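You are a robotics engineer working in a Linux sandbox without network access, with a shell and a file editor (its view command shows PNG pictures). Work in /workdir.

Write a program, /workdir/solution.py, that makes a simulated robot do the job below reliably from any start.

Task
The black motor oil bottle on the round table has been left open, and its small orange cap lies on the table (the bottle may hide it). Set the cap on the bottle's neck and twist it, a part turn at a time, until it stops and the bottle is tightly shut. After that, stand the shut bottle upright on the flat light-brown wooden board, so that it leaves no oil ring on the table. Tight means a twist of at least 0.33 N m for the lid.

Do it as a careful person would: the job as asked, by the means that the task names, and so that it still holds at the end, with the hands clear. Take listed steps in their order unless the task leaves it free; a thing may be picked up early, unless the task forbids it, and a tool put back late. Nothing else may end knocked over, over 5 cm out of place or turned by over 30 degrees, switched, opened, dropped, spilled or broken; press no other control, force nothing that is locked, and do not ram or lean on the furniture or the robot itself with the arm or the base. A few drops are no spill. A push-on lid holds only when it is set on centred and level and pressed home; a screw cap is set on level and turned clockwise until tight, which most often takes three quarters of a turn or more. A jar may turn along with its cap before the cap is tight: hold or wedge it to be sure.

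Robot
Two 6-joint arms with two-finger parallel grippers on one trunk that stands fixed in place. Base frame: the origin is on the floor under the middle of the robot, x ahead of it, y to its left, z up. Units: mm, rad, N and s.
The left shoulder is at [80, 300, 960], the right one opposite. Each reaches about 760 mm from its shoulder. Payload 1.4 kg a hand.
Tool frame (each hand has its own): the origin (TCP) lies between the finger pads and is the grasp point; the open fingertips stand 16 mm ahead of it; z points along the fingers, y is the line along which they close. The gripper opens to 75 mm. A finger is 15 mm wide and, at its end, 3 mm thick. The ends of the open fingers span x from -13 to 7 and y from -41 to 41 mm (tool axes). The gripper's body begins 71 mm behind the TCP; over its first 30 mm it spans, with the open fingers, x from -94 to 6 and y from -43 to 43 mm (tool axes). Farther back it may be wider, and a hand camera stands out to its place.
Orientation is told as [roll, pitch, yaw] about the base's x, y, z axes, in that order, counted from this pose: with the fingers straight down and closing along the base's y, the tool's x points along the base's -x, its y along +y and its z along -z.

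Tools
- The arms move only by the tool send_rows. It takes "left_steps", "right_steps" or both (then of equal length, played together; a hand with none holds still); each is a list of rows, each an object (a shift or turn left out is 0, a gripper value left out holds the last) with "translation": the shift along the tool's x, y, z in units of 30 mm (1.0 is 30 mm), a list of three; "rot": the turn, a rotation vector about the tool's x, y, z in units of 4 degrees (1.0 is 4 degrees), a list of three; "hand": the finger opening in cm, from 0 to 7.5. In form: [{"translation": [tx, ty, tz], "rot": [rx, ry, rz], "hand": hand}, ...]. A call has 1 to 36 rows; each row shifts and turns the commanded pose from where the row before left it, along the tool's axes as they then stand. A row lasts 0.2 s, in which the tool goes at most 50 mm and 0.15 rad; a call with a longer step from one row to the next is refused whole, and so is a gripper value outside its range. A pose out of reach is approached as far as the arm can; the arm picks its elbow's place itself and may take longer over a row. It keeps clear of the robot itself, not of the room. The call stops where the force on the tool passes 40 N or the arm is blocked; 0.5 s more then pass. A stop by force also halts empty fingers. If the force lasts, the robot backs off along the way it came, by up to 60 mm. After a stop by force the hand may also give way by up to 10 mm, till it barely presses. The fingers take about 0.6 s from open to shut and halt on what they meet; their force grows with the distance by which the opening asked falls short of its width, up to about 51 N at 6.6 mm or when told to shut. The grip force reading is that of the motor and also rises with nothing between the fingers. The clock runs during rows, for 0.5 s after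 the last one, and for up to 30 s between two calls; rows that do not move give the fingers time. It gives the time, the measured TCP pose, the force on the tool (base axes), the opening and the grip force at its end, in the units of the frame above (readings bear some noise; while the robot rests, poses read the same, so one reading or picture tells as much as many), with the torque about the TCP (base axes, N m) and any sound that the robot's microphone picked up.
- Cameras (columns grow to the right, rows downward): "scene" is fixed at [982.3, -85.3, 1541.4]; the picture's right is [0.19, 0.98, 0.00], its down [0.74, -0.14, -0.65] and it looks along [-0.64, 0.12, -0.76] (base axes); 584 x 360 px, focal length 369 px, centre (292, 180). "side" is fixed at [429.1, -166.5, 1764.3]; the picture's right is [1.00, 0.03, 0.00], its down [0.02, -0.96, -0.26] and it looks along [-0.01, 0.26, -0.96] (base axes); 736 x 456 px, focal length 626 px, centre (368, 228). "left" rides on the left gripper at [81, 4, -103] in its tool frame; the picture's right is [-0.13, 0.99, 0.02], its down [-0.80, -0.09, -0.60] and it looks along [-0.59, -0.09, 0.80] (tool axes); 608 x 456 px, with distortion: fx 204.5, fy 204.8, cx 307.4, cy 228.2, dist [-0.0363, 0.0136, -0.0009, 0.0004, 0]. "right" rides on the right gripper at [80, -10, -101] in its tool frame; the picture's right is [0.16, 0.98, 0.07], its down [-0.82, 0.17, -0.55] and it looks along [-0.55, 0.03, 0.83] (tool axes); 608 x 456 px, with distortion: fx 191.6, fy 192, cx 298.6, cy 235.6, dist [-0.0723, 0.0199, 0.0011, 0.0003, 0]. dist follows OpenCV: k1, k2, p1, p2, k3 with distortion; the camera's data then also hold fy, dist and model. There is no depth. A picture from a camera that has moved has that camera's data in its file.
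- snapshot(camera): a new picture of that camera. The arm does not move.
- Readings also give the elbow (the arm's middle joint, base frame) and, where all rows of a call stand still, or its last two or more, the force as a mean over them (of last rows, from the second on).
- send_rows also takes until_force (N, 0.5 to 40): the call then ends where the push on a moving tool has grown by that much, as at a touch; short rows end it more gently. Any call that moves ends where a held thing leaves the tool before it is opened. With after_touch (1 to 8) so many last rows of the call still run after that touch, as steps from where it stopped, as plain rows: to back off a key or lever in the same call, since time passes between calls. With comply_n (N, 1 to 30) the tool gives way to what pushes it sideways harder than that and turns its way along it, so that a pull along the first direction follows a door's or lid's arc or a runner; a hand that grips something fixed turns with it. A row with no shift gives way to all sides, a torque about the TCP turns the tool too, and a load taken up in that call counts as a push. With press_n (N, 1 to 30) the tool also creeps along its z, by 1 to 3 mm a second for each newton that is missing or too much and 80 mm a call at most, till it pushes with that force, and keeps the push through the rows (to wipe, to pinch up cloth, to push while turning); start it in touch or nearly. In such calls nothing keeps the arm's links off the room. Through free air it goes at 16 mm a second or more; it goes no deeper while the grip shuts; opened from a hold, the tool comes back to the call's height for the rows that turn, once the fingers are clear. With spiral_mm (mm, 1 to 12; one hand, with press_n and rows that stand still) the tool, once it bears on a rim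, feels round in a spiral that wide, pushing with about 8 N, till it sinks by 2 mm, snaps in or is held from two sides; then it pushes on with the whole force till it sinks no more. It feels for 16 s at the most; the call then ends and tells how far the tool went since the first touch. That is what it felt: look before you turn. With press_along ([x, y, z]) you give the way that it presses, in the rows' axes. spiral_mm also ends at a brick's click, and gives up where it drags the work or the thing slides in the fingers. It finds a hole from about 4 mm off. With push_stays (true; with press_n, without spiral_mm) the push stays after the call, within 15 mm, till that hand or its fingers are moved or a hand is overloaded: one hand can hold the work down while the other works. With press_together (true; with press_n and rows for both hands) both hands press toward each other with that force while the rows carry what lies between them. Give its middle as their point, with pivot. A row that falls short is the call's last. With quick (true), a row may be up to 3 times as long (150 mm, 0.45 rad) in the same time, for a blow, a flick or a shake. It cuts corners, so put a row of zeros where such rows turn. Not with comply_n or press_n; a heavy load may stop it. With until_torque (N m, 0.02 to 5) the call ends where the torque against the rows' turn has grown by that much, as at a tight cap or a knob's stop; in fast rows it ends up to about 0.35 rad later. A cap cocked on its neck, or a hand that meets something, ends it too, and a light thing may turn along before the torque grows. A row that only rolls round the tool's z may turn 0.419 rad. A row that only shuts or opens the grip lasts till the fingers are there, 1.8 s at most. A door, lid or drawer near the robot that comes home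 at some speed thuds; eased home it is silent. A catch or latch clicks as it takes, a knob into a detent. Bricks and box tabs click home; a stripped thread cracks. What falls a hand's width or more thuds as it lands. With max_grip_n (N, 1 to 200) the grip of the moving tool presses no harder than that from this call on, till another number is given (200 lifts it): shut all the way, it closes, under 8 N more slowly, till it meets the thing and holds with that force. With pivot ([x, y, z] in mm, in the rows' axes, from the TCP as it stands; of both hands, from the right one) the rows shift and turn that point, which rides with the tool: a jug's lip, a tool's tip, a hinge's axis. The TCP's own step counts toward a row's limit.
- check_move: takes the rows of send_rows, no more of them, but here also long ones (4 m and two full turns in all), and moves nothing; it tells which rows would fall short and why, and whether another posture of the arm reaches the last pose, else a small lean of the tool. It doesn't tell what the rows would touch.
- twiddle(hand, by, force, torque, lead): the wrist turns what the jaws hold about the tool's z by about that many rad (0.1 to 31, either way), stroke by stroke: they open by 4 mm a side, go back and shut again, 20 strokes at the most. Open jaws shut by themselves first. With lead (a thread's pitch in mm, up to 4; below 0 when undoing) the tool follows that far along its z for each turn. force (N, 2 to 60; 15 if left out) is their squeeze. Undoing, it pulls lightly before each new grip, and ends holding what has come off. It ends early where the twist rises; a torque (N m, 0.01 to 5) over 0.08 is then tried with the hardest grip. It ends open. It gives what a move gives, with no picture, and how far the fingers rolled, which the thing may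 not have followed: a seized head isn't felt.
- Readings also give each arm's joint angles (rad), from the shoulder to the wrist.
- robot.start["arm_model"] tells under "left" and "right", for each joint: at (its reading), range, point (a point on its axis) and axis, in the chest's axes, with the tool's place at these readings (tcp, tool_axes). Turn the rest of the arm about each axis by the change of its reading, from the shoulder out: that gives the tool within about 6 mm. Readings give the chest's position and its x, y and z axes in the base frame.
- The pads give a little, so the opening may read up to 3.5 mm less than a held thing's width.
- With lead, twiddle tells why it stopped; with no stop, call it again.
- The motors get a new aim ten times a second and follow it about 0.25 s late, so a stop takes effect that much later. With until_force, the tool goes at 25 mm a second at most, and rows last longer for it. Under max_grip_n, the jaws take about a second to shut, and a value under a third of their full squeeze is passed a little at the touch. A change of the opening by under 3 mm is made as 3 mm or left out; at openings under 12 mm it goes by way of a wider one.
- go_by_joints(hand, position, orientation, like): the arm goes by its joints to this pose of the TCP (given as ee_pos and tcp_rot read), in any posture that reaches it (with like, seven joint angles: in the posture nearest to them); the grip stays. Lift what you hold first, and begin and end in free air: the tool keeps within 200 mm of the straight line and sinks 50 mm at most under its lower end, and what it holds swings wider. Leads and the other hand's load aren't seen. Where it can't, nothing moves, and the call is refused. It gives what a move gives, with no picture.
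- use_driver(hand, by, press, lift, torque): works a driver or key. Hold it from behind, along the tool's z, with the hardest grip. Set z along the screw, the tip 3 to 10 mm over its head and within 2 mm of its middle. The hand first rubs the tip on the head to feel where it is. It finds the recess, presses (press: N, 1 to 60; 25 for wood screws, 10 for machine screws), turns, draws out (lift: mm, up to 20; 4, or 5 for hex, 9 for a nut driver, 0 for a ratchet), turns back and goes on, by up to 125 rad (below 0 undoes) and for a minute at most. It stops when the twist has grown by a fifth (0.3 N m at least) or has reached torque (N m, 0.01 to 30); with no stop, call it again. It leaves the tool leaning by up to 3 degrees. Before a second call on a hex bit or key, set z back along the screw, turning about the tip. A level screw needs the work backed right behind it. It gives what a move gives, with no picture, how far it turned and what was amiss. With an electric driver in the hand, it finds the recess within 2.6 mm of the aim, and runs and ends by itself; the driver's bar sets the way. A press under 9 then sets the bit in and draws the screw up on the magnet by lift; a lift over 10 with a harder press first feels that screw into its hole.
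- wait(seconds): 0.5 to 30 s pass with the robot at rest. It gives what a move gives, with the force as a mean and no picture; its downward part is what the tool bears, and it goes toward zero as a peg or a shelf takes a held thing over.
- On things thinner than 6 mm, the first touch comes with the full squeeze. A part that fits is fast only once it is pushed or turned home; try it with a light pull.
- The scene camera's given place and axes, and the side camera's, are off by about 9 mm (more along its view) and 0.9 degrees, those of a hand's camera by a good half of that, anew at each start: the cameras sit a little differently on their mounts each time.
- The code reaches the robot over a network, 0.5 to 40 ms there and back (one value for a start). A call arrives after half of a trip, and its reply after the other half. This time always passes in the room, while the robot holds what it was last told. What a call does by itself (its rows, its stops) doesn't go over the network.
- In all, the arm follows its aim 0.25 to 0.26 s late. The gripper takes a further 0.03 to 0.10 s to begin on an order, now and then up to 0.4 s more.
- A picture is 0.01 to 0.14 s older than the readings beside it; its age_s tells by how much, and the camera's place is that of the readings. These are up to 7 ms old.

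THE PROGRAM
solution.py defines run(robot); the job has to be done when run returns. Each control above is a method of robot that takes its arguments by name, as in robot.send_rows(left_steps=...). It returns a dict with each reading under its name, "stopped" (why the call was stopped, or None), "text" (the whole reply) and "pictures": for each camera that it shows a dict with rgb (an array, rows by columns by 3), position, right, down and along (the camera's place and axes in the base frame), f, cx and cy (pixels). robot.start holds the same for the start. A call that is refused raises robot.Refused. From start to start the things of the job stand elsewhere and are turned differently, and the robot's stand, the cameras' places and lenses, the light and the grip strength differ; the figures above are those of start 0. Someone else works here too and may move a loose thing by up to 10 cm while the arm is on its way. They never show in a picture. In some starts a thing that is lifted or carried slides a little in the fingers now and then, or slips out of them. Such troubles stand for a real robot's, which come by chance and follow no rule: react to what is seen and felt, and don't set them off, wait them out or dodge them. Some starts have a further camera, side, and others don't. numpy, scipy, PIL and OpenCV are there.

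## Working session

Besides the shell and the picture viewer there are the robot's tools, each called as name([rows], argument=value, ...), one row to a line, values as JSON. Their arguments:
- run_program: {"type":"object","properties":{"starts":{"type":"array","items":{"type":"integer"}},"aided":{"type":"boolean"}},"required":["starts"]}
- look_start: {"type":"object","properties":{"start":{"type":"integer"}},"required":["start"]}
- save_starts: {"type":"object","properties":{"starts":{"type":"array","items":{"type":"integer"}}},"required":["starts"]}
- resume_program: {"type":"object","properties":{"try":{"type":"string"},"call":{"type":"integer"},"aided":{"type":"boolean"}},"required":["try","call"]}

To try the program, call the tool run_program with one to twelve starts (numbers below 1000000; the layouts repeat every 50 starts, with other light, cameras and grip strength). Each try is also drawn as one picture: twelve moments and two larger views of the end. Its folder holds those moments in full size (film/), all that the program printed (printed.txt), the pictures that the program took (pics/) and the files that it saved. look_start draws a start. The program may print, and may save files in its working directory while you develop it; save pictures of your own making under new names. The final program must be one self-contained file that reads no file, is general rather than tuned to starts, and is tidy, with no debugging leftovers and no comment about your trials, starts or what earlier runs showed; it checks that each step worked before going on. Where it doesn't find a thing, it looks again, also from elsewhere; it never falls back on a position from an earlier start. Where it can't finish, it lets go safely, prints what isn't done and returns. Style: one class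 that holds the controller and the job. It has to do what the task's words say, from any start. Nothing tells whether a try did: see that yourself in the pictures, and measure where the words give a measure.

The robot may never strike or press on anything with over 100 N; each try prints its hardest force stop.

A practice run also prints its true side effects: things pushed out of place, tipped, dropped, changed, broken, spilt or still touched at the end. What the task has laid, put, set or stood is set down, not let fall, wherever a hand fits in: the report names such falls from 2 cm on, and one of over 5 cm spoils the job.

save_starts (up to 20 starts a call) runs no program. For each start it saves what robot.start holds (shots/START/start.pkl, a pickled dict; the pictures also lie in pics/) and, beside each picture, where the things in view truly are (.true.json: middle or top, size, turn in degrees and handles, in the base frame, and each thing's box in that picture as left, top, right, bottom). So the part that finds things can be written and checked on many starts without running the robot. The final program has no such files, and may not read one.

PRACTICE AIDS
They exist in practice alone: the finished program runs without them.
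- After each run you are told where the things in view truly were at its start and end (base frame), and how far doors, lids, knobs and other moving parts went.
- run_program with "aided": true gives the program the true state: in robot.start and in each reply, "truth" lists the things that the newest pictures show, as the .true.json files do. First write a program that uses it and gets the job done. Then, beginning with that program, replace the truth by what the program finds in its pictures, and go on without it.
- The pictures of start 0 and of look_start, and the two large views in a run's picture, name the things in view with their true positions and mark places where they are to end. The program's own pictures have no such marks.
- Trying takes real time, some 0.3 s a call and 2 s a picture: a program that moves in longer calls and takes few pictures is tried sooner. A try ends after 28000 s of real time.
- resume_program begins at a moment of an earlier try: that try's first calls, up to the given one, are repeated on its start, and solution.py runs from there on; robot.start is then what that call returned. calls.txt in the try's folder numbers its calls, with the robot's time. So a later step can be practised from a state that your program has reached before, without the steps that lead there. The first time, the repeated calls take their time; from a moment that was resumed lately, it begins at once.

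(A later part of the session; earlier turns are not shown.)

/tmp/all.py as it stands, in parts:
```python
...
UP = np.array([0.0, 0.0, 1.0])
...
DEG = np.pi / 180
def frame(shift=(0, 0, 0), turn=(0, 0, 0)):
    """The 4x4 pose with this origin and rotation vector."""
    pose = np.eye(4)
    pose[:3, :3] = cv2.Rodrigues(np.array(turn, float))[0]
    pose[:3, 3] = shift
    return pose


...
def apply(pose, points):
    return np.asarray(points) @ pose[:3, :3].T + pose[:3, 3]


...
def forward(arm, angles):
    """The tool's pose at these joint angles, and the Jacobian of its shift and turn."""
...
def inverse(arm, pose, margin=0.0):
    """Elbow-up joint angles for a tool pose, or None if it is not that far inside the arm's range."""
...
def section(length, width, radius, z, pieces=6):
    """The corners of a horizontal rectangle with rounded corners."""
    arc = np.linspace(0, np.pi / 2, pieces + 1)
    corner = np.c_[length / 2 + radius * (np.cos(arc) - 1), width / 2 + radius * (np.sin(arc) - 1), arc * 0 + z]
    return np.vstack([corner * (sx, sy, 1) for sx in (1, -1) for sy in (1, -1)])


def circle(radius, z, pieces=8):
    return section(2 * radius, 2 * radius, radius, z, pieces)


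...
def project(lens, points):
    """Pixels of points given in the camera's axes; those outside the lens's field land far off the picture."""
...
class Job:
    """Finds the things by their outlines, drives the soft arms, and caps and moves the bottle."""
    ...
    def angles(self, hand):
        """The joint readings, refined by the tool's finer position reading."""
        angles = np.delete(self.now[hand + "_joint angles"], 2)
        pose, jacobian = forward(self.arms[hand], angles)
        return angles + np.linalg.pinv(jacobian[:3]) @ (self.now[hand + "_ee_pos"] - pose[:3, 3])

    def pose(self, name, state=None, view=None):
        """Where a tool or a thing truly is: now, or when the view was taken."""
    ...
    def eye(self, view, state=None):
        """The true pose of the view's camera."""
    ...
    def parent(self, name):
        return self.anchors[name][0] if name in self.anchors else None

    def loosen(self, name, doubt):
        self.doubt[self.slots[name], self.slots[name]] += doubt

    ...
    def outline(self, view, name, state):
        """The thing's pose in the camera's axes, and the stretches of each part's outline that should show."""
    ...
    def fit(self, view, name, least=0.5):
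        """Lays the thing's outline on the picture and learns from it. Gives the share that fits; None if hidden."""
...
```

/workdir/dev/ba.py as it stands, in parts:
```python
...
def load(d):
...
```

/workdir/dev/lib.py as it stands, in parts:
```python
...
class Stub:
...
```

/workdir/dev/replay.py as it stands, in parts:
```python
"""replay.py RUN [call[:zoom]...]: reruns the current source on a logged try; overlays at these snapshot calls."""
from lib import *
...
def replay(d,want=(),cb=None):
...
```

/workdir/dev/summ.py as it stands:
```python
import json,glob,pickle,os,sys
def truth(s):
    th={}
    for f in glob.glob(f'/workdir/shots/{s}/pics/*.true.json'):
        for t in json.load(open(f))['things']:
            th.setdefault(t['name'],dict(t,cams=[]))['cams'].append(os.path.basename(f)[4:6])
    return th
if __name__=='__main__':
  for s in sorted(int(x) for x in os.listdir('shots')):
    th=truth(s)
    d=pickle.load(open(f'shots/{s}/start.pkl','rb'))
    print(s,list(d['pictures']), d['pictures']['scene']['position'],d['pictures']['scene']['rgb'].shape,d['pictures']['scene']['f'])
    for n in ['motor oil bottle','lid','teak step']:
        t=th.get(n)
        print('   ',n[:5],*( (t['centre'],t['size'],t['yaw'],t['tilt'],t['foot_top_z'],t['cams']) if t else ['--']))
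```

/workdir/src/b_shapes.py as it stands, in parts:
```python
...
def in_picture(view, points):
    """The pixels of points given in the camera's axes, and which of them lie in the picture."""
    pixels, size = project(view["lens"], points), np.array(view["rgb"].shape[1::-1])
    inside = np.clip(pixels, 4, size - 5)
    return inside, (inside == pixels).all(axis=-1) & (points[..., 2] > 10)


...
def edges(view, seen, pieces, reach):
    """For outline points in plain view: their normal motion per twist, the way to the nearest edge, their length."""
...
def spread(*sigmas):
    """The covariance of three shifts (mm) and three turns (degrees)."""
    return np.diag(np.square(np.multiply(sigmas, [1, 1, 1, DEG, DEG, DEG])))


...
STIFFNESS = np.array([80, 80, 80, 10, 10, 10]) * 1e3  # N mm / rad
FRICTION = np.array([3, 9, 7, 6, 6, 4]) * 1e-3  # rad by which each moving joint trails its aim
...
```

run_program(starts=[18,37,0], aided=true)

```text
start 18: the program ran to its end; ended at 184 s after 74 calls; force stops 0; side effects: table oil is still touched; table oil/cap is still touched; picture: runs/018_start18/film.png
truly, at the start (base frame, mm): motor oil bottle middle [462.0, 120.0, 844.0], turned -163.0 degrees; teak step middle [575.0, -7.0, 745.0], turned 52.0 degrees; rag bundle middle [624.0, 401.0, 816.0]; lid middle [576.0, 166.0, 743.0], turned -60.0 degrees; trash bag roll middle [660.0, 309.0, 811.0], turned -78.0 degrees; rag box middle [645.0, 357.0, 798.0], turned -78.0 degrees; red caulk gun rod middle [706.0, 132.0, 762.0], slid to -0.0 (shut 0.0, open 160.0)
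truly, at the end (base frame, mm): motor oil bottle middle [449.0, 70.0, 844.0], turned -150.0 degrees; teak step middle [575.0, -7.0, 745.0], turned 52.0 degrees; lid middle [448.0, 67.0, 987.0], turned -113.0 degrees; red caulk gun rod middle [705.0, 127.0, 762.0], slid to 0.1 (shut 0.0, open 160.0); trash bag roll middle [660.0, 309.0, 811.0], turned -78.0 degrees; chuck key middle [748.0, -11.0, 740.0], turned 162.0 degrees; red caulk gun trigger middle [763.0, 24.0, 762.0], turned to -0.0 degrees (shut 0.0, open 24.0); rag box middle [645.0, 357.0, 798.0], turned -78.0 degrees; red caulk gun middle [844.0, 17.0, 762.0], turned -25.0 degrees; rag bundle middle [624.0, 401.0, 816.0]; service leaflet middle [794.0, -110.0, 733.0], its own corners [[708.0, -23.0, 733.0], [683.0, -161.0, 733.0], [879.0, -197.0, 733.0], [905.0, -59.0, 732.0]], 100% lying open
truly, parts that move: red caulk gun rod slides from 0 (shut) to 160 (open) mm: -0 at the start, -0 to 0.1 on the way, 0.1 at the end; red caulk gun trigger turns from 0 (shut) to 24 (open) degrees: -0 at the start, -0 to -0 on the way, -0 at the end

start 37: the program ran to its end; ended at 183 s after 74 calls; force stops 0; side effects: table oil is still touched; table oil/cap is still touched; picture: runs/018_start37/film.png
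truly, at the start (base frame, mm): motor oil bottle middle [443.0, 10.0, 839.0], turned 21.0 degrees; teak step middle [533.0, -95.0, 740.0], turned 44.0 degrees; rag bundle middle [636.0, 304.0, 811.0]; rag box middle [649.0, 257.0, 789.0], turned -86.0 degrees; trash bag roll middle [657.0, 210.0, 802.0], turned -86.0 degrees; lid middle [546.0, 78.0, 739.0], turned -42.0 degrees; service leaflet middle [736.0, -225.0, 728.0], its own corners [[662.0, -128.0, 728.0], [619.0, -261.0, 728.0], [809.0, -323.0, 728.0], [852.0, -190.0, 728.0]], 100% lying open; chuck key middle [703.0, -121.0, 736.0], turned 154.0 degrees; red caulk gun trigger middle [722.0, -85.0, 758.0], turned to -0.0 degrees (shut 0.0, open 24.0); red caulk gun rod middle [681.0, 26.0, 758.0], slid to -0.0 (shut 0.0, open 160.0)
truly, at the end (base frame, mm): motor oil bottle middle [438.0, -17.0, 839.0], turned 32.0 degrees; teak step middle [533.0, -95.0, 740.0], turned 44.0 degrees; lid middle [439.0, -23.0, 977.0], turned -82.0 degrees; red caulk gun rod middle [680.0, 23.0, 758.0], slid to 0.1 (shut 0.0, open 160.0); chuck key middle [703.0, -121.0, 736.0], turned 154.0 degrees; red caulk gun trigger middle [722.0, -87.0, 758.0], turned to -0.0 degrees (shut 0.0, open 24.0); trash bag roll middle [657.0, 210.0, 802.0], turned -86.0 degrees; red caulk gun middle [802.0, -106.0, 758.0], turned -33.0 degrees; rag box middle [649.0, 257.0, 789.0], turned -86.0 degrees; rag bundle middle [636.0, 304.0, 811.0]; service leaflet middle [736.0, -225.0, 728.0], its own corners [[662.0, -128.0, 728.0], [619.0, -261.0, 728.0], [809.0, -323.0, 728.0], [852.0, -190.0, 728.0]], 100% lying open; silicone tube middle [885.0, -107.0, 757.0], turned 57.0 degrees
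truly, parts that move: red caulk gun trigger turns from 0 (shut) to 24 (open) degrees: -0 at the start, -0 to -0 on the way, -0 at the end; red caulk gun rod slides from 0 (shut) to 160 (open) mm: -0 at the start, -0 to 0.1 on the way, 0.1 at the end

start 0: the program ran to its end; ended at 327 s after 182 calls; force stops 0; side effects: table oil is still touched; table oil/cap is still touched; picture: runs/018_start0/film.png
truly, at the start (base frame, mm): motor oil bottle middle [493.0, -6.0, 840.0], turned -46.0 degrees; teak step middle [593.0, -83.0, 741.0], turned 47.0 degrees; rag bundle middle [673.0, 320.0, 812.0]; rag box middle [691.0, 274.0, 795.0], turned -83.0 degrees; lid middle [588.0, 87.0, 740.0], turned -95.0 degrees; trash bag roll middle [702.0, 224.0, 809.0], turned -83.0 degrees; chuck key middle [765.0, -101.0, 737.0], turned 157.0 degrees; service leaflet middle [802.0, -203.0, 729.0], its own corners [[724.0, -110.0, 729.0], [688.0, -245.0, 729.0], [881.0, -297.0, 729.0], [917.0, -162.0, 729.0]], 100% lying open; red caulk gun rod middle [735.0, 45.0, 759.0], slid to -0.0 (shut 0.0, open 160.0)
truly, at the end (base frame, mm): motor oil bottle middle [486.0, -5.0, 840.0], turned 30.0 degrees; teak step middle [593.0, -83.0, 741.0], turned 47.0 degrees; lid middle [486.0, -6.0, 944.0], turned -46.0 degrees; red caulk gun rod middle [735.0, 44.0, 759.0], slid to 0.0 (shut 0.0, open 160.0); red caulk gun trigger middle [781.0, -64.0, 759.0], turned to -0.0 degrees (shut 0.0, open 24.0); chuck key middle [765.0, -101.0, 737.0], turned 157.0 degrees; trash bag roll middle [702.0, 224.0, 809.0], turned -83.0 degrees; rag box middle [691.0, 274.0, 795.0], turned -83.0 degrees; red caulk gun middle [862.0, -80.0, 759.0], turned -31.0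 degrees; rag bundle middle [673.0, 320.0, 812.0]; service leaflet middle [802.0, -203.0, 729.0], its own corners [[724.0, -110.0, 729.0], [688.0, -245.0, 729.0], [881.0, -297.0, 729.0], [917.0, -162.0, 729.0]], 100% lying open; silicone tube middle [944.0, -78.0, 758.0], turned 59.0 degrees
truly, parts that move: red caulk gun rod slides from 0 (shut) to 160 (open) mm: -0 at the start, -0 to -0 on the way, 0 at the end; red caulk gun trigger turns from 0 (shut) to 24 (open) degrees: -0 at the start, -0 to -0 on the way, -0 at the end
```

```bash
cd /workdir; for s in 18 37; do sed -n '/seat_cap/,$p' runs/018_start$s/out.txt | cut -c1-170 | sed 's/drive l \[[^]]*\]//; s/Mz=[^ ]* //' | head -24; done;  sed -n '/seat_cap/,$p' runs/018_start0/out.txt | sed 's/drive l \[[^]]*\]//' | grep -v 'le bottle' | head -75
```

```text
#28 t=63 seat_cap
 29  d[ 1.2  0.6 -2.1] mouth[ 1.3  0.1 22.9]ax[ 0.1 -0.4] cap@[448  68 988]y-66t1 e[13  2  1]
 30 follow le bottle 0.77 bottle@[448  71 844]y-150t1 e[12  1  1]+0 
 30 follow le cap 0.80 cap@[448  68 988]y-66t1 e[12  2  1] mouth[-2.4 -2.1 21.5]ax[-0.6 -1.4]
 31  d[-0.3 -0.2 -0.7] mouth[-0.4  0.1 21.4]ax[ 0.2 -0.3] cap@[448  70 988]y-111t1 e[13  3  1]
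 32 follow le bottle 0.83 bottle@[448  71 844]y-150t1 e[13  1  1]+0 
 32 follow le cap 0.78 cap@[448  70 988]y-111t1 e[12  4  1] mouth[-0.8  0.1 21.2]ax[ 0.3 -0.9]
 33  d[ 0.2  0.5 -3.1] mouth[-2.6  0.6  4.9]ax[-5.9 -0.4] cap@[446  71 971]y-111t5 e[11  1  2]
 34 follow le bottle 0.78 bottle@[448  71 844]y-150t1 e[12  0  2]+0 
 34 follow le cap 0.81 cap@[446  71 971]y-111t5 e[12  2  1] mouth[-0.3  1.5  4.1]ax[-5.3 -0.6]
 35  d[1.5 1.  3.9] mouth[-1.2  0.2 -2.1]ax[-6.2 -0.2] cap@[446  70 965]y-111t6 e[11  2  1]
 36  d[-3.2 -2.2  6.5] mouth[ 2.  -0.  -2.4]ax[-5.9  0.8] cap@[448  69 965]y-112t5 e[12  4  1]
 37  d[-1.9 -1.6  8.5] mouth[ 1.6 -0.8 -1.5]ax[-0.1  0.7] cap@[449  69 967]y-112t2 e[12  3  0]
 38  d[ 3.4 -2.3 11.4] mouth[ 3.6 -4.9 -0.4]ax[-0.9  1.7] cap@[453  66 967]y-111t2 e[12  4  1]
 39  d[-0.2 -1.  -2.8] mouth[-0.9 -1.  19. ]ax[ 0.5 -0.3] cap@[448  69 986]y-111t1 e[12  2  1]
 40  d[ 0.9  0.3 -3.3] mouth[-2.2  0.1  4.6]ax[-5.8 -0.7] cap@[446  69 972]y-111t5 e[11  2  1]
 41 follow le bottle 0.80 bottle@[448  70 844]y-150t0 e[12  0  2]+0 
 41 follow le cap 0.76 cap@[446  69 972]y-111t5 e[10  1  1] mouth[-2.2  0.8  4.6]ax[-5.8 -0.7]
 42  d[0.2 0.6 3.6] mouth[-2.5  0.9 -2.3]ax[-6.4  0.3] cap@[445  68 965]y-111t6 e[11  2  1]
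 43  d[-5.9 -1.7  6.8] mouth[-0.3  1.2 -2.2]ax[-5.5  0. ] cap@[446  68 965]y-112t5 e[12  4  1]
 44  d[-2.3 -1.6  8.7] mouth[ 1.2 -0.5 -1.3]ax[-0.3  0.7] cap@[449  68 967]y-112t1 e[12  4  0]
 45  d[ 2.8 -2.1 11.4] mouth[ 2.8 -4.6 -0.5]ax[-0.8  1.7] cap@[452  65 967]y-112t2 e[12  4  1]
 46  d[-1.2 -1.1 -1.1] mouth[-1.7 -0.6 20.9]ax[ 0.3 -0.2] cap@[448  68 988]y-111t1 e[11  2  1]
 47  d[-0.2 -0.  -2.2] mouth[-3.2  2.8  5.8]ax[-6.  -0.5] cap@[443  70 973]y-111t5 e[11  2  1]
#28 t=63 seat_cap
 29  d[ 0.   0.8 -0.4] mouth[ 0.4  1.  24.6]ax[ 0.1 -0.5] cap@[438 -19 984]y-37t1 e[2 0 5]
 30 follow le bottle 0.93 bottle@[437 -16 839]y32t0 e[ 3 -2  4]-1 
 30 follow le cap 0.63 cap@[438 -19 984]y-37t1 e[2 0 5] mouth[-2.8 -0.3 23.3]ax[-0.2 -1.9]
 31  d[0.3 0.1 0.6] mouth[ 0.2 -0.1 22.6]ax[0.1 0.2] cap@[438 -17 983]y-81t1 e[4 0 6]
 32 follow le bottle 0.89 bottle@[437 -16 839]y32t0 e[ 4 -3  5]-1 
 32 follow le cap 0.59 cap@[438 -17 983]y-81t1 e[3 1 6] mouth[ 0.6  1.5 22.9]ax[0.5 0. ]
 33  d[ 0.5  1.1 -2.8] mouth[-2.2  1.   5.2]ax[-5.6 -0.7] cap@[437 -18 965]y-81t5 e[ 1 -1  6]
 34 follow le bottle 0.90 bottle@[437 -16 839]y32t0 e[ 3 -3  5]-1 
 34 follow le cap 0.60 cap@[437 -18 965]y-81t5 e[1 0 6] mouth[-0.2  1.6  4.1]ax[-5.8 -0.7]
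 35  d[1.8 0.8 5.3] mouth[-0.9  0.2 -0.8]ax[-6.4  0.5] cap@[437 -20 961]y-81t6 e[2 0 5]
 36  d[-3.8 -1.2  7.9] mouth[ 2.   0.9 -1.2]ax[-5.4  0.5] cap@[437 -20 961]y-82t5 e[4 2 5]
 37  d[-0.5 -0.5  9.8] mouth[ 3.2 -0.4 -0.2]ax[-0.1  1. ] cap@[440 -20 962]y-82t1 e[3 2 5]
 38  d[ 3.4 -2.5 12.7] mouth[ 5.  -5.1  0.7]ax[-0.7  1.8] cap@[444 -22 962]y-81t1 e[3 1 6]
 39  d[ 2.3  0.3 -0.3] mouth[ 2.2 -0.8 21.7]ax[-0.3 -0.2] cap@[441 -19 983]y-81t1 e[2 0 6]
 40  d[ 1.2  0.5 -2.9] mouth[-1.6 -0.   5. ]ax[-6.  -0.4] cap@[436 -21 966]y-81t5 e[2 0 6]
 41 follow le bottle 0.88 bottle@[437 -16 839]y32t0 e[ 3 -4  6]-1 
 41 follow le cap 0.58 cap@[436 -21 966]y-81t5 e[2 0 6] mouth[-1.5  0.2  5.1]ax[-5.9 -0.1]
 42  d[0.9 0.1 5.2] mouth[-2.3 -0.  -0.9]ax[-6.1  0.4] cap@[436 -21 960]y-81t6 e[ 2 -1  6]
 43  d[-4.3 -1.8  7.6] mouth[ 1.   0.6 -1.5]ax[-5.3  0.4] cap@[437 -21 961]y-82t5 e[3 2 5]
 44  d[-1.1 -0.3  9.8] mouth[ 2.8 -0.1 -0.2]ax[-0.1  1. ] cap@[440 -20 962]y-82t1 e[3 1 5]
 45  d[ 3.7 -2.8 12.2] mouth[ 4.7 -5.3  0.2]ax[-0.6  1.8] cap@[444 -23 962]y-82t1 e[3 1 5]
 46  d[ 0.8  0.2 -1.9] mouth[ 0.8 -0.4 20. ]ax[-0.1 -0.1] cap@[440 -20 981]y-81t3 e[1 0 6]
 47  d[ 0.3  0.1 -3.8] mouth[-2.8  2.8  4.2]ax[-5.7 -0.6] cap@[434 -19 965]y-81t6 e[2 0 6]
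#44 t=107 seat_cap
 45  d[ 1.8  0.8 -2.1] Mz=-0.05,0.0 mouth[ 1.9 -0.3 23. ]ax[ 0.1 -0.3] cap@[483 -13 986]y-94t1 e[19  4  3]
 46 follow le cap 0.88 cap@[483 -13 986]y-94t1 e[19  2  3] mouth[-7.4 -1.6 23. ]ax[-0.4 -2. ]
 47  d[ 0.7 -0.5  2.2] Mz=0.06,0.03 mouth[ 0.4 -0.7 24.2]ax[-0.1 -0. ] cap@[493  -9 986]y-138t2 e[15  3  5]
 48 follow le cap 0.63 cap@[493  -9 986]y-138t2 e[15  4  5] mouth[ 4.3 -1.2 23.9]ax[ 1.  -0.1]
 49  d[ 1.7  1.2 -2. ] Mz=-0.04,0.03 mouth[-1.   0.4  6. ]ax[-5.7 -0.3] cap@[484  -9 969]y-138t5 e[18  2  4]
 50 follow le cap 0.83 cap@[484  -9 969]y-138t5 e[17  2  4] mouth[-2.2  2.1  6.6]ax[-5.8 -0.8]
 51  d[0.4 0.9 4.6] Mz=0.0,-0.04 mouth[-2.2  0.7 -1.4]ax[-6.  -0.3] cap@[484 -10 962]y-139t6 e[18  2  3]
 52  d[-3.3 -0.3  7.4] Mz=0.05,-0.04 mouth[ 2.8  1.4 -1.6]ax[-5.5 -0. ] cap@[486  -9 962]y-139t5 e[20  4  3]
 53  d[0.6 0.5 9.8] Mz=0.05,-0.07 mouth[ 4.9  0.  -0.2]ax[-0.3  0.5] cap@[490  -9 963]y-139t2 e[19  4  3]
 54  d[ 2.7 -1.  12.2] Mz=0.05,-0.03 mouth[ 7.  -2.7  0.2]ax[-0.6  1.4] cap@[493 -10 963]y-139t3 e[19  4  4]
 55  d[ 1.1  1.9 -3.6] Mz=-0.07,0.01 mouth[ 1.8  1.4 18.4]ax[ 0.4 -0.6] cap@[490  -7 980]y-138t1 e[16  2  5]
 56  d[ 0.8  1.2 -2. ] Mz=0.03,-0.06 mouth[-1.8  0.6  6. ]ax[-5.8 -0.5] cap@[484 -11 969]y-139t6 e[18  3  3]
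 57 follow le cap 0.70 cap@[484 -11 969]y-139t6 e[18  3  3] mouth[-2.2  1.1  6.2]ax[-6.2 -0.4]
 58  d[1.3 0.8 5.7] Mz=0.0,-0.06 mouth[-1.4 -0.  -0.3]ax[-6.   0.1] cap@[485 -12 962]y-139t5 e[18  3  4]
 59  d[-3.7 -1.6  7.8] Mz=0.1,-0.04 mouth[ 1.8  0.5 -1.2]ax[-5.2  0.3] cap@[487 -11 962]y-139t5 e[19  4  3]
 60  d[ 0.6 -0.3  9.7] Mz=-0.04,-0.02 mouth[ 4.5 -0.9 -0.3]ax[-0.3  0.7] cap@[491 -10 963]y-139t2 e[19  4  3]
 61  d[ 3.5 -0.9 12.4] Mz=0.0,0.05 mouth[ 7.5 -4.1  0.4]ax[-0.7  1.7] cap@[495 -11 963]y-139t3 e[19  4  4]
 62  d[ 1.   1.4 -4.2] Mz=-0.04,-0.03 mouth[ 1.4  0.8 17.8]ax[ 0.4 -0.6] cap@[491  -8 979]y-139t1 e[16  2  5]
 63  d[ 1.6  1.4 -3. ] Mz=0.0,-0.02 mouth[-0.9  3.2  5. ]ax[-5.8 -0.6] cap@[485  -8 968]y-138t5 e[17  2  3]
 64 follow le cap 0.62 cap@[485  -8 968]y-138t5 e[18  2  3] mouth[-0.6  3.9  5.3]ax[-5.9 -0.6]
 65  d[0.6 1.  4.7] Mz=0.07,-0.07 mouth[-1.8  3.1 -1.3]ax[-6.2 -0. ] cap@[484  -9 961]y-139t5 e[18  2  4]
 66  d[-2.5 -0.9  4.7] Mz=0.04,0.02 mouth[ 3.3  3.1 -4.3]ax[-5.8  0.1] cap@[487  -8 959]y-139t5 e[19  4  3]
 67  d[-1.1  0.1  1.5] Mz=-0.04,-0.07 mouth[ 3.1  3.2 -8.5]ax[ 0.2 -0.1] cap@[488  -7 954]y-139t1 e[19  3  3]
 68  d[-0.3 -0.1 -1.1] Mz=0.05,0.07 mouth[  2.7   3.2 -13.1]ax[ 0.2 -0.2] cap@[487  -7 950]y-139t1 e[20  3  3]
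 69  d[6.3 0.2 6.7] Mz=-0.39,0.36 mouth[  8.7  -5.5 -15.7]ax[-1.1  0.1] cap@[485  -4 947]y-131t1 e[28  0  4]
 70 follow le cap 0.87 cap@[485  -4 947]y-131t1 e[22  1  2] mouth[  3.7  -2.8 -17.4]ax[-0.8  0.7]
#70 t=174 twist_cap -0.70
 71  d[ 1.4 -0.1  5.1] Mz=-0.45,0.43 mouth[  5.1  -3.  -17.1]ax[-0.1  0.2] cap@[485  -4 947]y-131t0 e[24  1  2]
 72  d[ 0.6 -4.1  4. ] Mz=0.12,0.06 mouth[  2.1  -4.9 -18.3]ax[0.2 1.8] cap@[486  -5 947]y171t0 e[22 -2  1]
 73  d[-0.3 -1.2  0.4] Mz=0.0,0.08 mouth[  0.    0.  -17.5]ax[-0. -0.] cap@[486  -5 947]y171t0 e[18  1  2]
 74 grip l 54 -> 53.5 g=0.1
 75  d[0.9 0.  1. ] Mz=-0.05,0.05 mouth[  0.   -0.  -17.5]ax[-0. -0.] cap@[486  -5 947]y171t0 e[18  1  1]
 76 follow le cap 0.95 cap@[486  -5 947]y171t0 e[15  1  3] mouth[ -0.    0.  -18.7]ax[-0.6 -0. ]
 77  d[ 1.4 -0.5  0.2] Mz=0.03,0.08 mouth[ -0.    0.  -18.7]ax[-0.6 -0. ] cap@[486  -5 947]y171t0 e[15  1  3]
 78 grip l 0 -> 34.6 g=19.7
 79  d[0.7 0.1 4.6] Mz=0.02,0.14 mouth[  0.7   0.  -19. ]ax[-0.4 -0.2] cap@[486  -6 947]y171t0 e[16  2  2]
 80  d[1.4 1.4 4.1] Mz=0.14,0.06 mouth[  2.1   1.6 -19.8]ax[-1.  0.] cap@[487  -6 946]y111t0 e[16  3  3]
 81  d[-0.2 -0.1  0.4] Mz=0.02,-0.03 mouth[  0.    0.  -17.5]ax[ 0. -0.] cap@[487  -6 946]y111t0 e[15  1  5]
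 82 grip l 54 -> 53.5 g=0.1
 83  d[ 0.7 -0.4  1.5] Mz=-0.05,0.04 mouth[  0.    0.  -17.5]ax[ 0. -0.] cap@[487  -6 946]y111t0 e[15  1  5]
 84 follow le cap 0.89 cap@[487  -6 946]y111t0 e[15  2  3] mouth[ -0.    0.  -19.1]ax[-0.3  0. ]
 85  d[ 1.3 -1.1  0.9] Mz=0.06,0.04 mouth[ -0.    0.  -19.1]ax[-0.3  0. ] cap@[487  -6 946]y111t0 e[15  2  3]
 86 grip l 0 -> 35.0 g=18.5
 87  d[0.2 0.5 4.6] Mz=0.1,-0.08 mouth[  0.5   0.4 -19.3]ax[-0.4 -0.1] cap@[487  -6 946]y111t0 e[16  2  3]
 88  d[1.4 1.9 4.1] Mz=0.12,-0.03 mouth[  2.5   1.7 -20. ]ax[-1.  0.] cap@[487  -7 945]y52t0 e[17  5  3]
 89  d[ 0.1 -0.1  0.6] Mz=0.06,0.03 mouth[ -0.    0.  -17.5]ax[ 0. -0.] cap@[487  -7 945]y51t0 e[16  2  6]
 90 grip l 54 -> 53.9 g=0.0
 91  d[ 1.4 -0.1  1.5] Mz=-0.1,-0.01 mouth[ -0.    0.  -17.5]ax[-0. -0.] cap@[487  -7 945]y51t0 e[16  2  6]
 92 follow le cap 0.85 cap@[487  -7 945]y51t0 e[15  2  3] mouth[ -0.    0.1 -19.7]ax[-0.4  0. ]
 93  d[ 0.8 -1.4 -1.6] Mz=0.08,0.03 mouth[ -0.    0.1 -19.7]ax[-0.4  0. ] cap@[487  -7 945]y51t0 e[15  2  3]
 94 grip l 0 -> 35.0 g=18.9
 95  d[1.5 1.2 4.2] Mz=0.0,-0.12 mouth[  2.2   0.4 -20.2]ax[-0.4  0.1] cap@[487  -7 945]y51t0 e[17  4  2]
 96  d[1.7 1.3 3.4] Mz=0.13,-0.03 mouth[  2.5  -0.3 -21. ]ax[-0.1  0.1] cap@[487  -6 945]y-8t0 e[17  3  2]
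 97  d[1.7 1.6 0.5] Mz=0.1,-0.04 mouth[  0.    0.  -17.5]ax[-0. -0.] cap@[487  -6 945]y-8t0 e[15  2  5]
 98 grip l 54 -> 53.9 g=0.0
 99  d[1.6 0.4 2.8] Mz=-0.03,-0.04 mouth[  0.    0.  -17.5]ax[-0. -0.] cap@[487  -6 945]y-8t0 e[15  2  5]
 100 follow le cap 0.84 cap@[487  -6 945]y-8t0 e[15  2  3] mouth[ -0.1  -0.1 -20. ]ax[-0.3 -0. ]
 101  d[ 1.4 -0.   0.3] Mz=-0.04,0.01 mouth[ -0.1  -0.1 -20. ]ax[-0.3 -0. ] cap@[487  -6 945]y-8t0 e[15  2  3]
 102 grip l 0 -> 34.6 g=18.4
 103  d[1.1 1.7 4.6] Mz=0.1,-0.09 mouth[  1.8   0.9 -20.3]ax[-0.4 -0. ] cap@[487  -6 945]y-8t0 e[16  4  2]
   !104 stopped in row 15 (left hand): the torque grew by the amount asked; the commanded pose is now the measured one
 104  d[-0.2  0.1 -0. ] Mz=-0.24,0.18 mouth[  3.    0.3 -20.6]ax[-0.1  0.2] cap@[488  -8 944]y-46t0 e[17  5  3]
 105  d[-0.   0.1 -0. ] Mz=-0.25,0.25 mouth[  0.   -0.  -17.5]ax[0. 0.] cap@[488  -8 944]y-46t0 e[14  3  6]
 106 grip l 54 -> 53.9 g=0.0
 107  d[ 0.6  0.5 -0.4] Mz=-0.1,0.01 mouth[  0.   -0.  -17.5]ax[0. 0.] cap@[487  -8 944]y-46t0 e[15  3  6]
 108 follow le cap 0.79 cap@[487  -8 944]y-46t0 e[15  3  3] mouth[ -0.    0.  -20.6]ax[-0.4  0. ]
 109  d[ 0.9  1.  -0.3] Mz=0.0,-0.06 mouth[ -0.    0.  -20.6]ax[-0.4  0. ] cap@[487  -8 944]y-46t0 e[15  3  3]
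 110 grip l 0 -> 35.0 g=18.8
 111  d[0.9 1.4 4.5] Mz=-0.12,0.09 mouth[  1.6   0.9 -20.8]ax[-0.4  0.1] cap@[487  -8 944]y-46t0 e[16  4  2]
   !112 stopped in row 3 (left hand): the torque grew by the amount asked; the commanded pose is now the measured one
 112  d[-0.1  0.3 -0. ] Mz=-0.38,0.31 mouth[  1.7   0.1 -21.3]ax[-0.6  0.2] cap@[486  -6 944]y-45t0 e[17  3  2]
 113  d[0.4 0.5 0.1] Mz=-0.24,0.24 mouth[  0.    0.  -17.5]ax[0. 0.] cap@[486  -6 944]y-45t0 e[16  2  6]
 114 grip l 54 -> 53.9 g=0.0
 115  d[1.3 1.  0.5] Mz=-0.02,-0.03 mouth[  0.   -0.  -17.5]ax[ 0. -0.] cap@[486  -6 944]y-45t0 e[16  2  6]
```

```bash
cd /workdir/dev; cat > lash.py <<'E'
from lib import *
from scipy.optimize import least_squares
# fit joint offsets, cap-in-hand and backlash on calls where the cap is in the left hand
for d,lo,hi in (('018_start18',28,74),('018_start37',28,74),('017_start18',39,72),('018_start0',44,66)):
    log=pickle.load(open(f'/workdir/runs/{d}/log.pkl','rb')); J=Job(Stub(log[0][2])); arm=J.arms['left']
    aim=forward(arm,arm['at'])[0]; prev=arm['at']; s=np.zeros(6); D=[]
    for i,(n,kw,r) in enumerate(log[1:],1):
        if n!='send_rows' or 'left_steps' not in kw: continue
        for row in kw['left_steps']:
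            aim=aim@frame(np.multiply(row.get('translation',[0,0,0]),30),np.multiply(row.get('rot',[0,0,0]),4*DEG))
            q=inverse(arm,aim,-0.05); m=np.clip(prev,q-FRICTION,q+FRICTION); s=np.clip(s+(m-prev)/0.0025,-1,1); prev=m
        J.now=r; t={t['name']:t for t in r['truth']}.get('lid')
        if lo<=i<=hi and t: D.append((J.angles('left'),s.copy(),np.array(t['centre']),(q-J.angles('left'))*STIFFNESS/1e3,i))
    def res(p,mode):
        out=[]
        for q,s,c,tau,i in D:
            qq=q+p[:6]*DEG-(p[9:15]*DEG*s if mode&1 else 0)-(p[15:21]*DEG*tau if mode&2 else 0)
            out.append(apply(forward(arm,qq)[0],p[6:9])+p[21:24]-c)
        return np.r_[np.ravel(out),p[:6]*0.3,(p[6:9]-[2,0,10])*.3,p[9:15]*1.5,p[15:21]*.5,p[21:24]*.1]
    for mode in (0,1,2,3):
        r=least_squares(res,np.zeros(24),args=(mode,)); e=r.fun[:3*len(D)].reshape(-1,3)
        print(d,mode,len(D),e.std(0).round(2).tolist(),'lash',r.x[9:15].round(2).tolist(),'flex',r.x[15:21].round(2).tolist())
E
python3 lash.py; python3 -c "
import pickle;l=pickle.load(open('/workdir/runs/018_start0/log.pkl','rb'))
for t in l[76][2]['truth']:
    if t['name'] in('lid','motor oil bottle'):print(t)"
```

```text
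018_start18 0 39 [0.62, 0.9, 0.47] lash [-0.0, 0.0, -0.0, -0.0, 0.0, -0.0] flex [0.0, 0.0, 0.0, -0.0, 0.0, -0.0]
018_start18 1 39 [0.37, 0.51, 0.34] lash [0.14, 0.04, -0.02, -0.05, 0.01, 0.29] flex [0.0, -0.0, -0.0, -0.0, 0.0, -0.0]
018_start18 2 39 [0.4, 0.53, 0.28] lash [-0.0, -0.0, 0.0, -0.0, 0.0, 0.0] flex [0.3, 0.04, 0.02, 0.17, -0.32, 0.12]
018_start18 3 39 [0.34, 0.42, 0.28] lash [0.1, -0.01, -0.05, -0.06, 0.09, 0.23] flex [0.18, 0.03, 0.03, 0.31, -0.68, -0.16]
018_start37 0 39 [0.75, 0.94, 0.54] lash [0.0, 0.0, -0.0, -0.0, -0.0, 0.0] flex [0.0, 0.0, 0.0, -0.0, 0.0, 0.0]
018_start37 1 39 [0.35, 0.37, 0.37] lash [0.06, 0.02, -0.04, 0.01, -0.27, 0.02] flex [0.0, -0.0, 0.0, 0.0, 0.0, -0.0]
018_start37 2 39 [0.43, 0.64, 0.38] lash [-0.0, -0.0, 0.0, -0.0, -0.0, 0.0] flex [0.32, 0.04, -0.0, 0.07, 0.67, -0.48]
018_start37 3 39 [0.34, 0.36, 0.33] lash [0.07, -0.01, -0.07, -0.0, -0.29, -0.02] flex [-0.03, 0.02, 0.04, 0.24, 0.91, 0.01]
017_start18 0 25 [0.62, 0.73, 0.48] lash [0.0, 0.0, 0.0, -0.0, 0.0, -0.0] flex [0.0, 0.0, 0.0, -0.0, -0.0, -0.0]
017_start18 1 25 [0.34, 0.33, 0.38] lash [0.08, 0.05, -0.0, 0.01, -0.14, 0.23] flex [-0.0, -0.0, -0.0, -0.0, 0.0, -0.0]
017_start18 2 25 [0.31, 0.4, 0.3] lash [0.0, 0.0, 0.0, -0.0, 0.0, 0.0] flex [0.24, 0.04, 0.01, 0.23, 0.1, 0.29]
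017_start18 3 25 [0.3, 0.29, 0.28] lash [0.04, -0.04, 0.03, -0.0, -0.16, 0.1] flex [0.1, 0.08, -0.01, 0.21, 0.73, 0.21]
{'name': 'motor oil bottle', 'centre': [486.0, -5.0, 840.0], 'size': [103.0, 62.0, 223.0], 'yaw': 32.0, 'tilt': 0, 'foot_top_z': [729.0, 952.0]}
{'name': 'lid', 'centre': [486.0, -5.0, 947.0], 'size': [36.0, 36.0, 22.0], 'yaw': 171.0, 'tilt': 0, 'foot_top_z': [936.0, 958.0]}Traceback (most recent call last):
  File "/workdir/dev/lash.py", line 11, in <module>
    q=inverse(arm,aim,-0.05); m=np.clip(prev,q-FRICTION,q+FRICTION); s=np.clip(s+(m-prev)/0.0025,-1,1); prev=m
                                             ~^~~~~~~~~
TypeError: unsupported operand type(s) for -: 'NoneType' and 'float'
```

```bash
cd /workdir/dev; python3 replay.py 018_start0 46:3 48:3 50:3 64:3:cap 70:3 76:3; echo ok
```

```text
ok
```

View /workdir/dev/m.png

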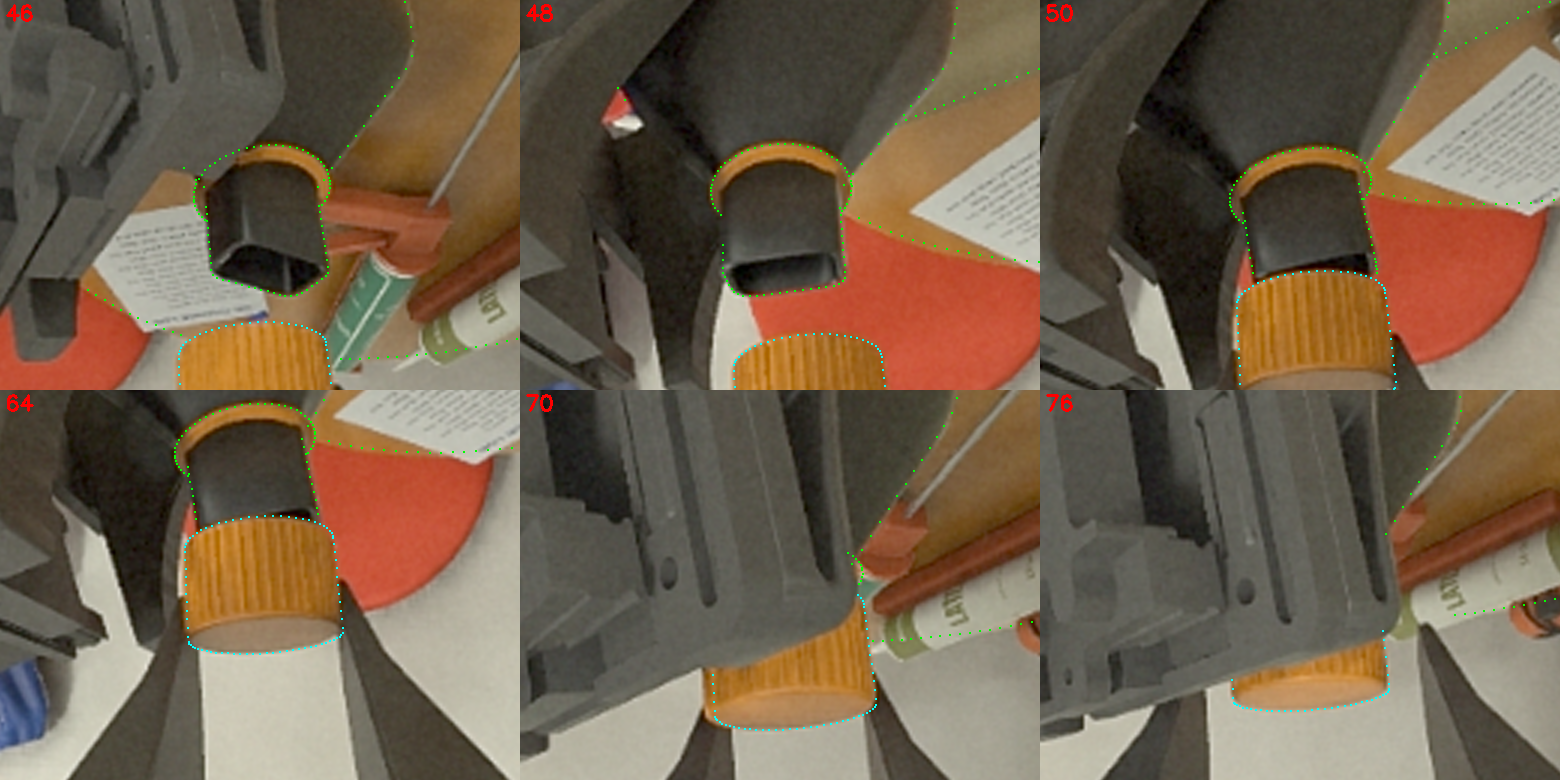

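```bash
cd /workdir/dev; cat > collect.py <<'E'
from replay import *
out=[]
def grab(tag):
    def cb(i,J,v):
        for name in ('bottle','cap'):
            keep=J.belief
            P=np.linalg.inv(J.eye(v))@J.pose(name,view=v)
            if np.linalg.norm(apply(P,UP*(200 if name=='bottle' else 10)))>260: continue
            J.loosen(name,spread(3,3,3,2,2,2 if name=='bottle' else .1)); sh=J.fit(v,name)
            if sh and sh>.65:
                seen,pieces=J.outline(v,name,J.state); pts=[]
                for p,s,c in pieces:
                    px,shown=in_picture(v,apply(seen,p))
                    if shown.sum()==0: pts.append(np.zeros((0,3))); continue
                    _,miss,ln=edges(v,seen,[(p,s,c)],3); px=px[shown]
                    al=project(v['lens'],apply(seen,p[shown]+s[shown]))-px; al/=np.linalg.norm(al,axis=1,keepdims=True)+1e-9
                    e=px+al[:,::-1]*(1,-1)*miss[:,None]; pts.append(np.c_[e,ln][np.abs(miss)<2.2])
                out.append(dict(tag=tag,i=i,name=name,seen=seen,prior=P,lens=v['lens'],pts=pts,share=sh,cam=v['camera'],parent=J.parent(name)))
            J.belief=keep
    return cb
for d,last in (('018_start18',48),('018_start37',48),('018_start0',64),('017_start18',32)):
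    log=pickle.load(open(f'/workdir/runs/{d}/log.pkl','rb'))
    replay('/workdir/runs/'+d,[i for i,l in enumerate(log) if l[0]=='snapshot' and 9<i<=last],grab(d))
pickle.dump(out,open('near.pkl','wb')); print(len(out))
E
cat > ba5.py <<'E'
from lib import *
from scipy.optimize import least_squares
from scipy.sparse import lil_matrix
D=pickle.load(open('near.pkl','rb'))
def dist(lens,seen,corners,pts):
    if not len(pts): return np.zeros(0)
    (fx,fy,cx,cy),k=lens
    u=cv2.undistortPoints(pts[:,None,:2]+.5,np.array([[fx,0,cx],[0,fy,cy],[0,0,1]]),np.array(k,float))[:,0]
    X=apply(seen,corners); X=X[X[:,2]>5]; h=ConvexHull(X[:,:2]/X[:,2:]).equations
    return (u@h[:,:2].T+h[:,2]).max(1)*fx*np.sqrt(pts[:,2]/3)
def run(name,p0,shape,names,sel=lambda d:True):
    V=[d for d in D if d['name']==name and sel(d)]; n=len(p0)
    def one(p,d,t): return np.concatenate([dist(d['lens'],d['seen']@frame(t[:3],t[3:]*DEG),c,pts) for c,pts in zip(shape(p),d['pts'])]+[t*.02])
    def res(x): return np.concatenate([one(x[:n],d,x[n+6*k:n+6*k+6]) for k,d in enumerate(V)])
    x0=np.r_[p0,np.zeros(6*len(V))]; L=[len(one(p0,d,np.zeros(6))) for d in V]; S=lil_matrix((sum(L),len(x0))); a=0
    for k,l in enumerate(L): S[a:a+l,:n]=1; S[a:a+l,n+6*k:n+6*k+6]=1; a+=l
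    r=least_squares(res,x0,jac_sparsity=S,loss='soft_l1',f_scale=.4,max_nfev=40,x_scale='jac')
    print(name,len(V),dict(zip(names.split(),r.x[:n].round(2).tolist())),'mad',np.median(np.abs(r.fun)).round(3))
    return V,r.x[n:].reshape(-1,6)
V,T=run('cap',[22.4],lambda p:[np.vstack([circle(18,0),circle(18,p[0])])],'H')
for d,t in zip(V,T): print(d['tag'],d['i'],d['cam'],d['parent'],np.linalg.norm(apply(d['prior'],UP*11)).round(1),np.linalg.norm(apply(d['seen']@frame(t[:3],t[3:]*DEG),UP*11)).round(1))
run('cap',[22.4,18,.5],lambda p:[np.vstack([circle(18,0),circle(p[1],p[0]-p[2]),circle(p[1]-p[2],p[0])])],'H Rtop chamfer')
run('bottle',[29.4,16.9,4.3,18,197.5,200.5,102.4,58.9,146,195,223],lambda p:[np.vstack([section(p[6]*s,p[7]*s,15.1*s,z,4) for s,z in zip((.926,1,1,.314),(0,4.6,p[8],p[9]))]),np.vstack([section(p[0],p[1],p[2],z,4) for z in(190,223)]),np.vstack([circle(p[3],p[4]),circle(p[3],p[5])])],'L W r ring z0 z1 BL BW sh top x')
E
python3 collect.py && time python3 ba5.py
```

```text
53
cap 18 {'H': 21.02} mad 0.15
018_start18 23 left top 206.8 205.8
018_start18 25 left top 169.5 168.0
018_start18 30 left left 142.3 142.1
018_start18 32 left left 141.9 141.3
018_start18 34 left left 141.6 141.4
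018_start18 41 left left 141.8 141.3
018_start18 48 left left 139.9 140.6
018_start37 23 left top 206.5 207.1
018_start37 25 left top 171.9 172.7
018_start37 48 left left 139.9 140.2
018_start0 13 left top 255.6 255.8
018_start0 34 left top 208.1 211.1
018_start0 36 left top 171.3 171.5
018_start0 46 left left 144.1 144.6
017_start18 23 left top 206.8 205.2
017_start18 25 left top 169.5 167.8
017_start18 30 left left 142.8 142.1
017_start18 32 left left 142.3 142.1
cap 18 {'H': 21.18, 'Rtop': 17.83, 'chamfer': 0.38} mad 0.142
bottle 35 {'L': 29.19, 'W': 16.98, 'r': 3.96, 'ring': 17.88, 'z0': 199.49, 'z1': 200.73, 'BL': 101.89, 'BW': 59.06, 'sh': 145.47, 'top': 195.21, 'x': 223.0} mad 0.223
real	0m10.203s
user	0m10.055s
sys	0m0.128s
```

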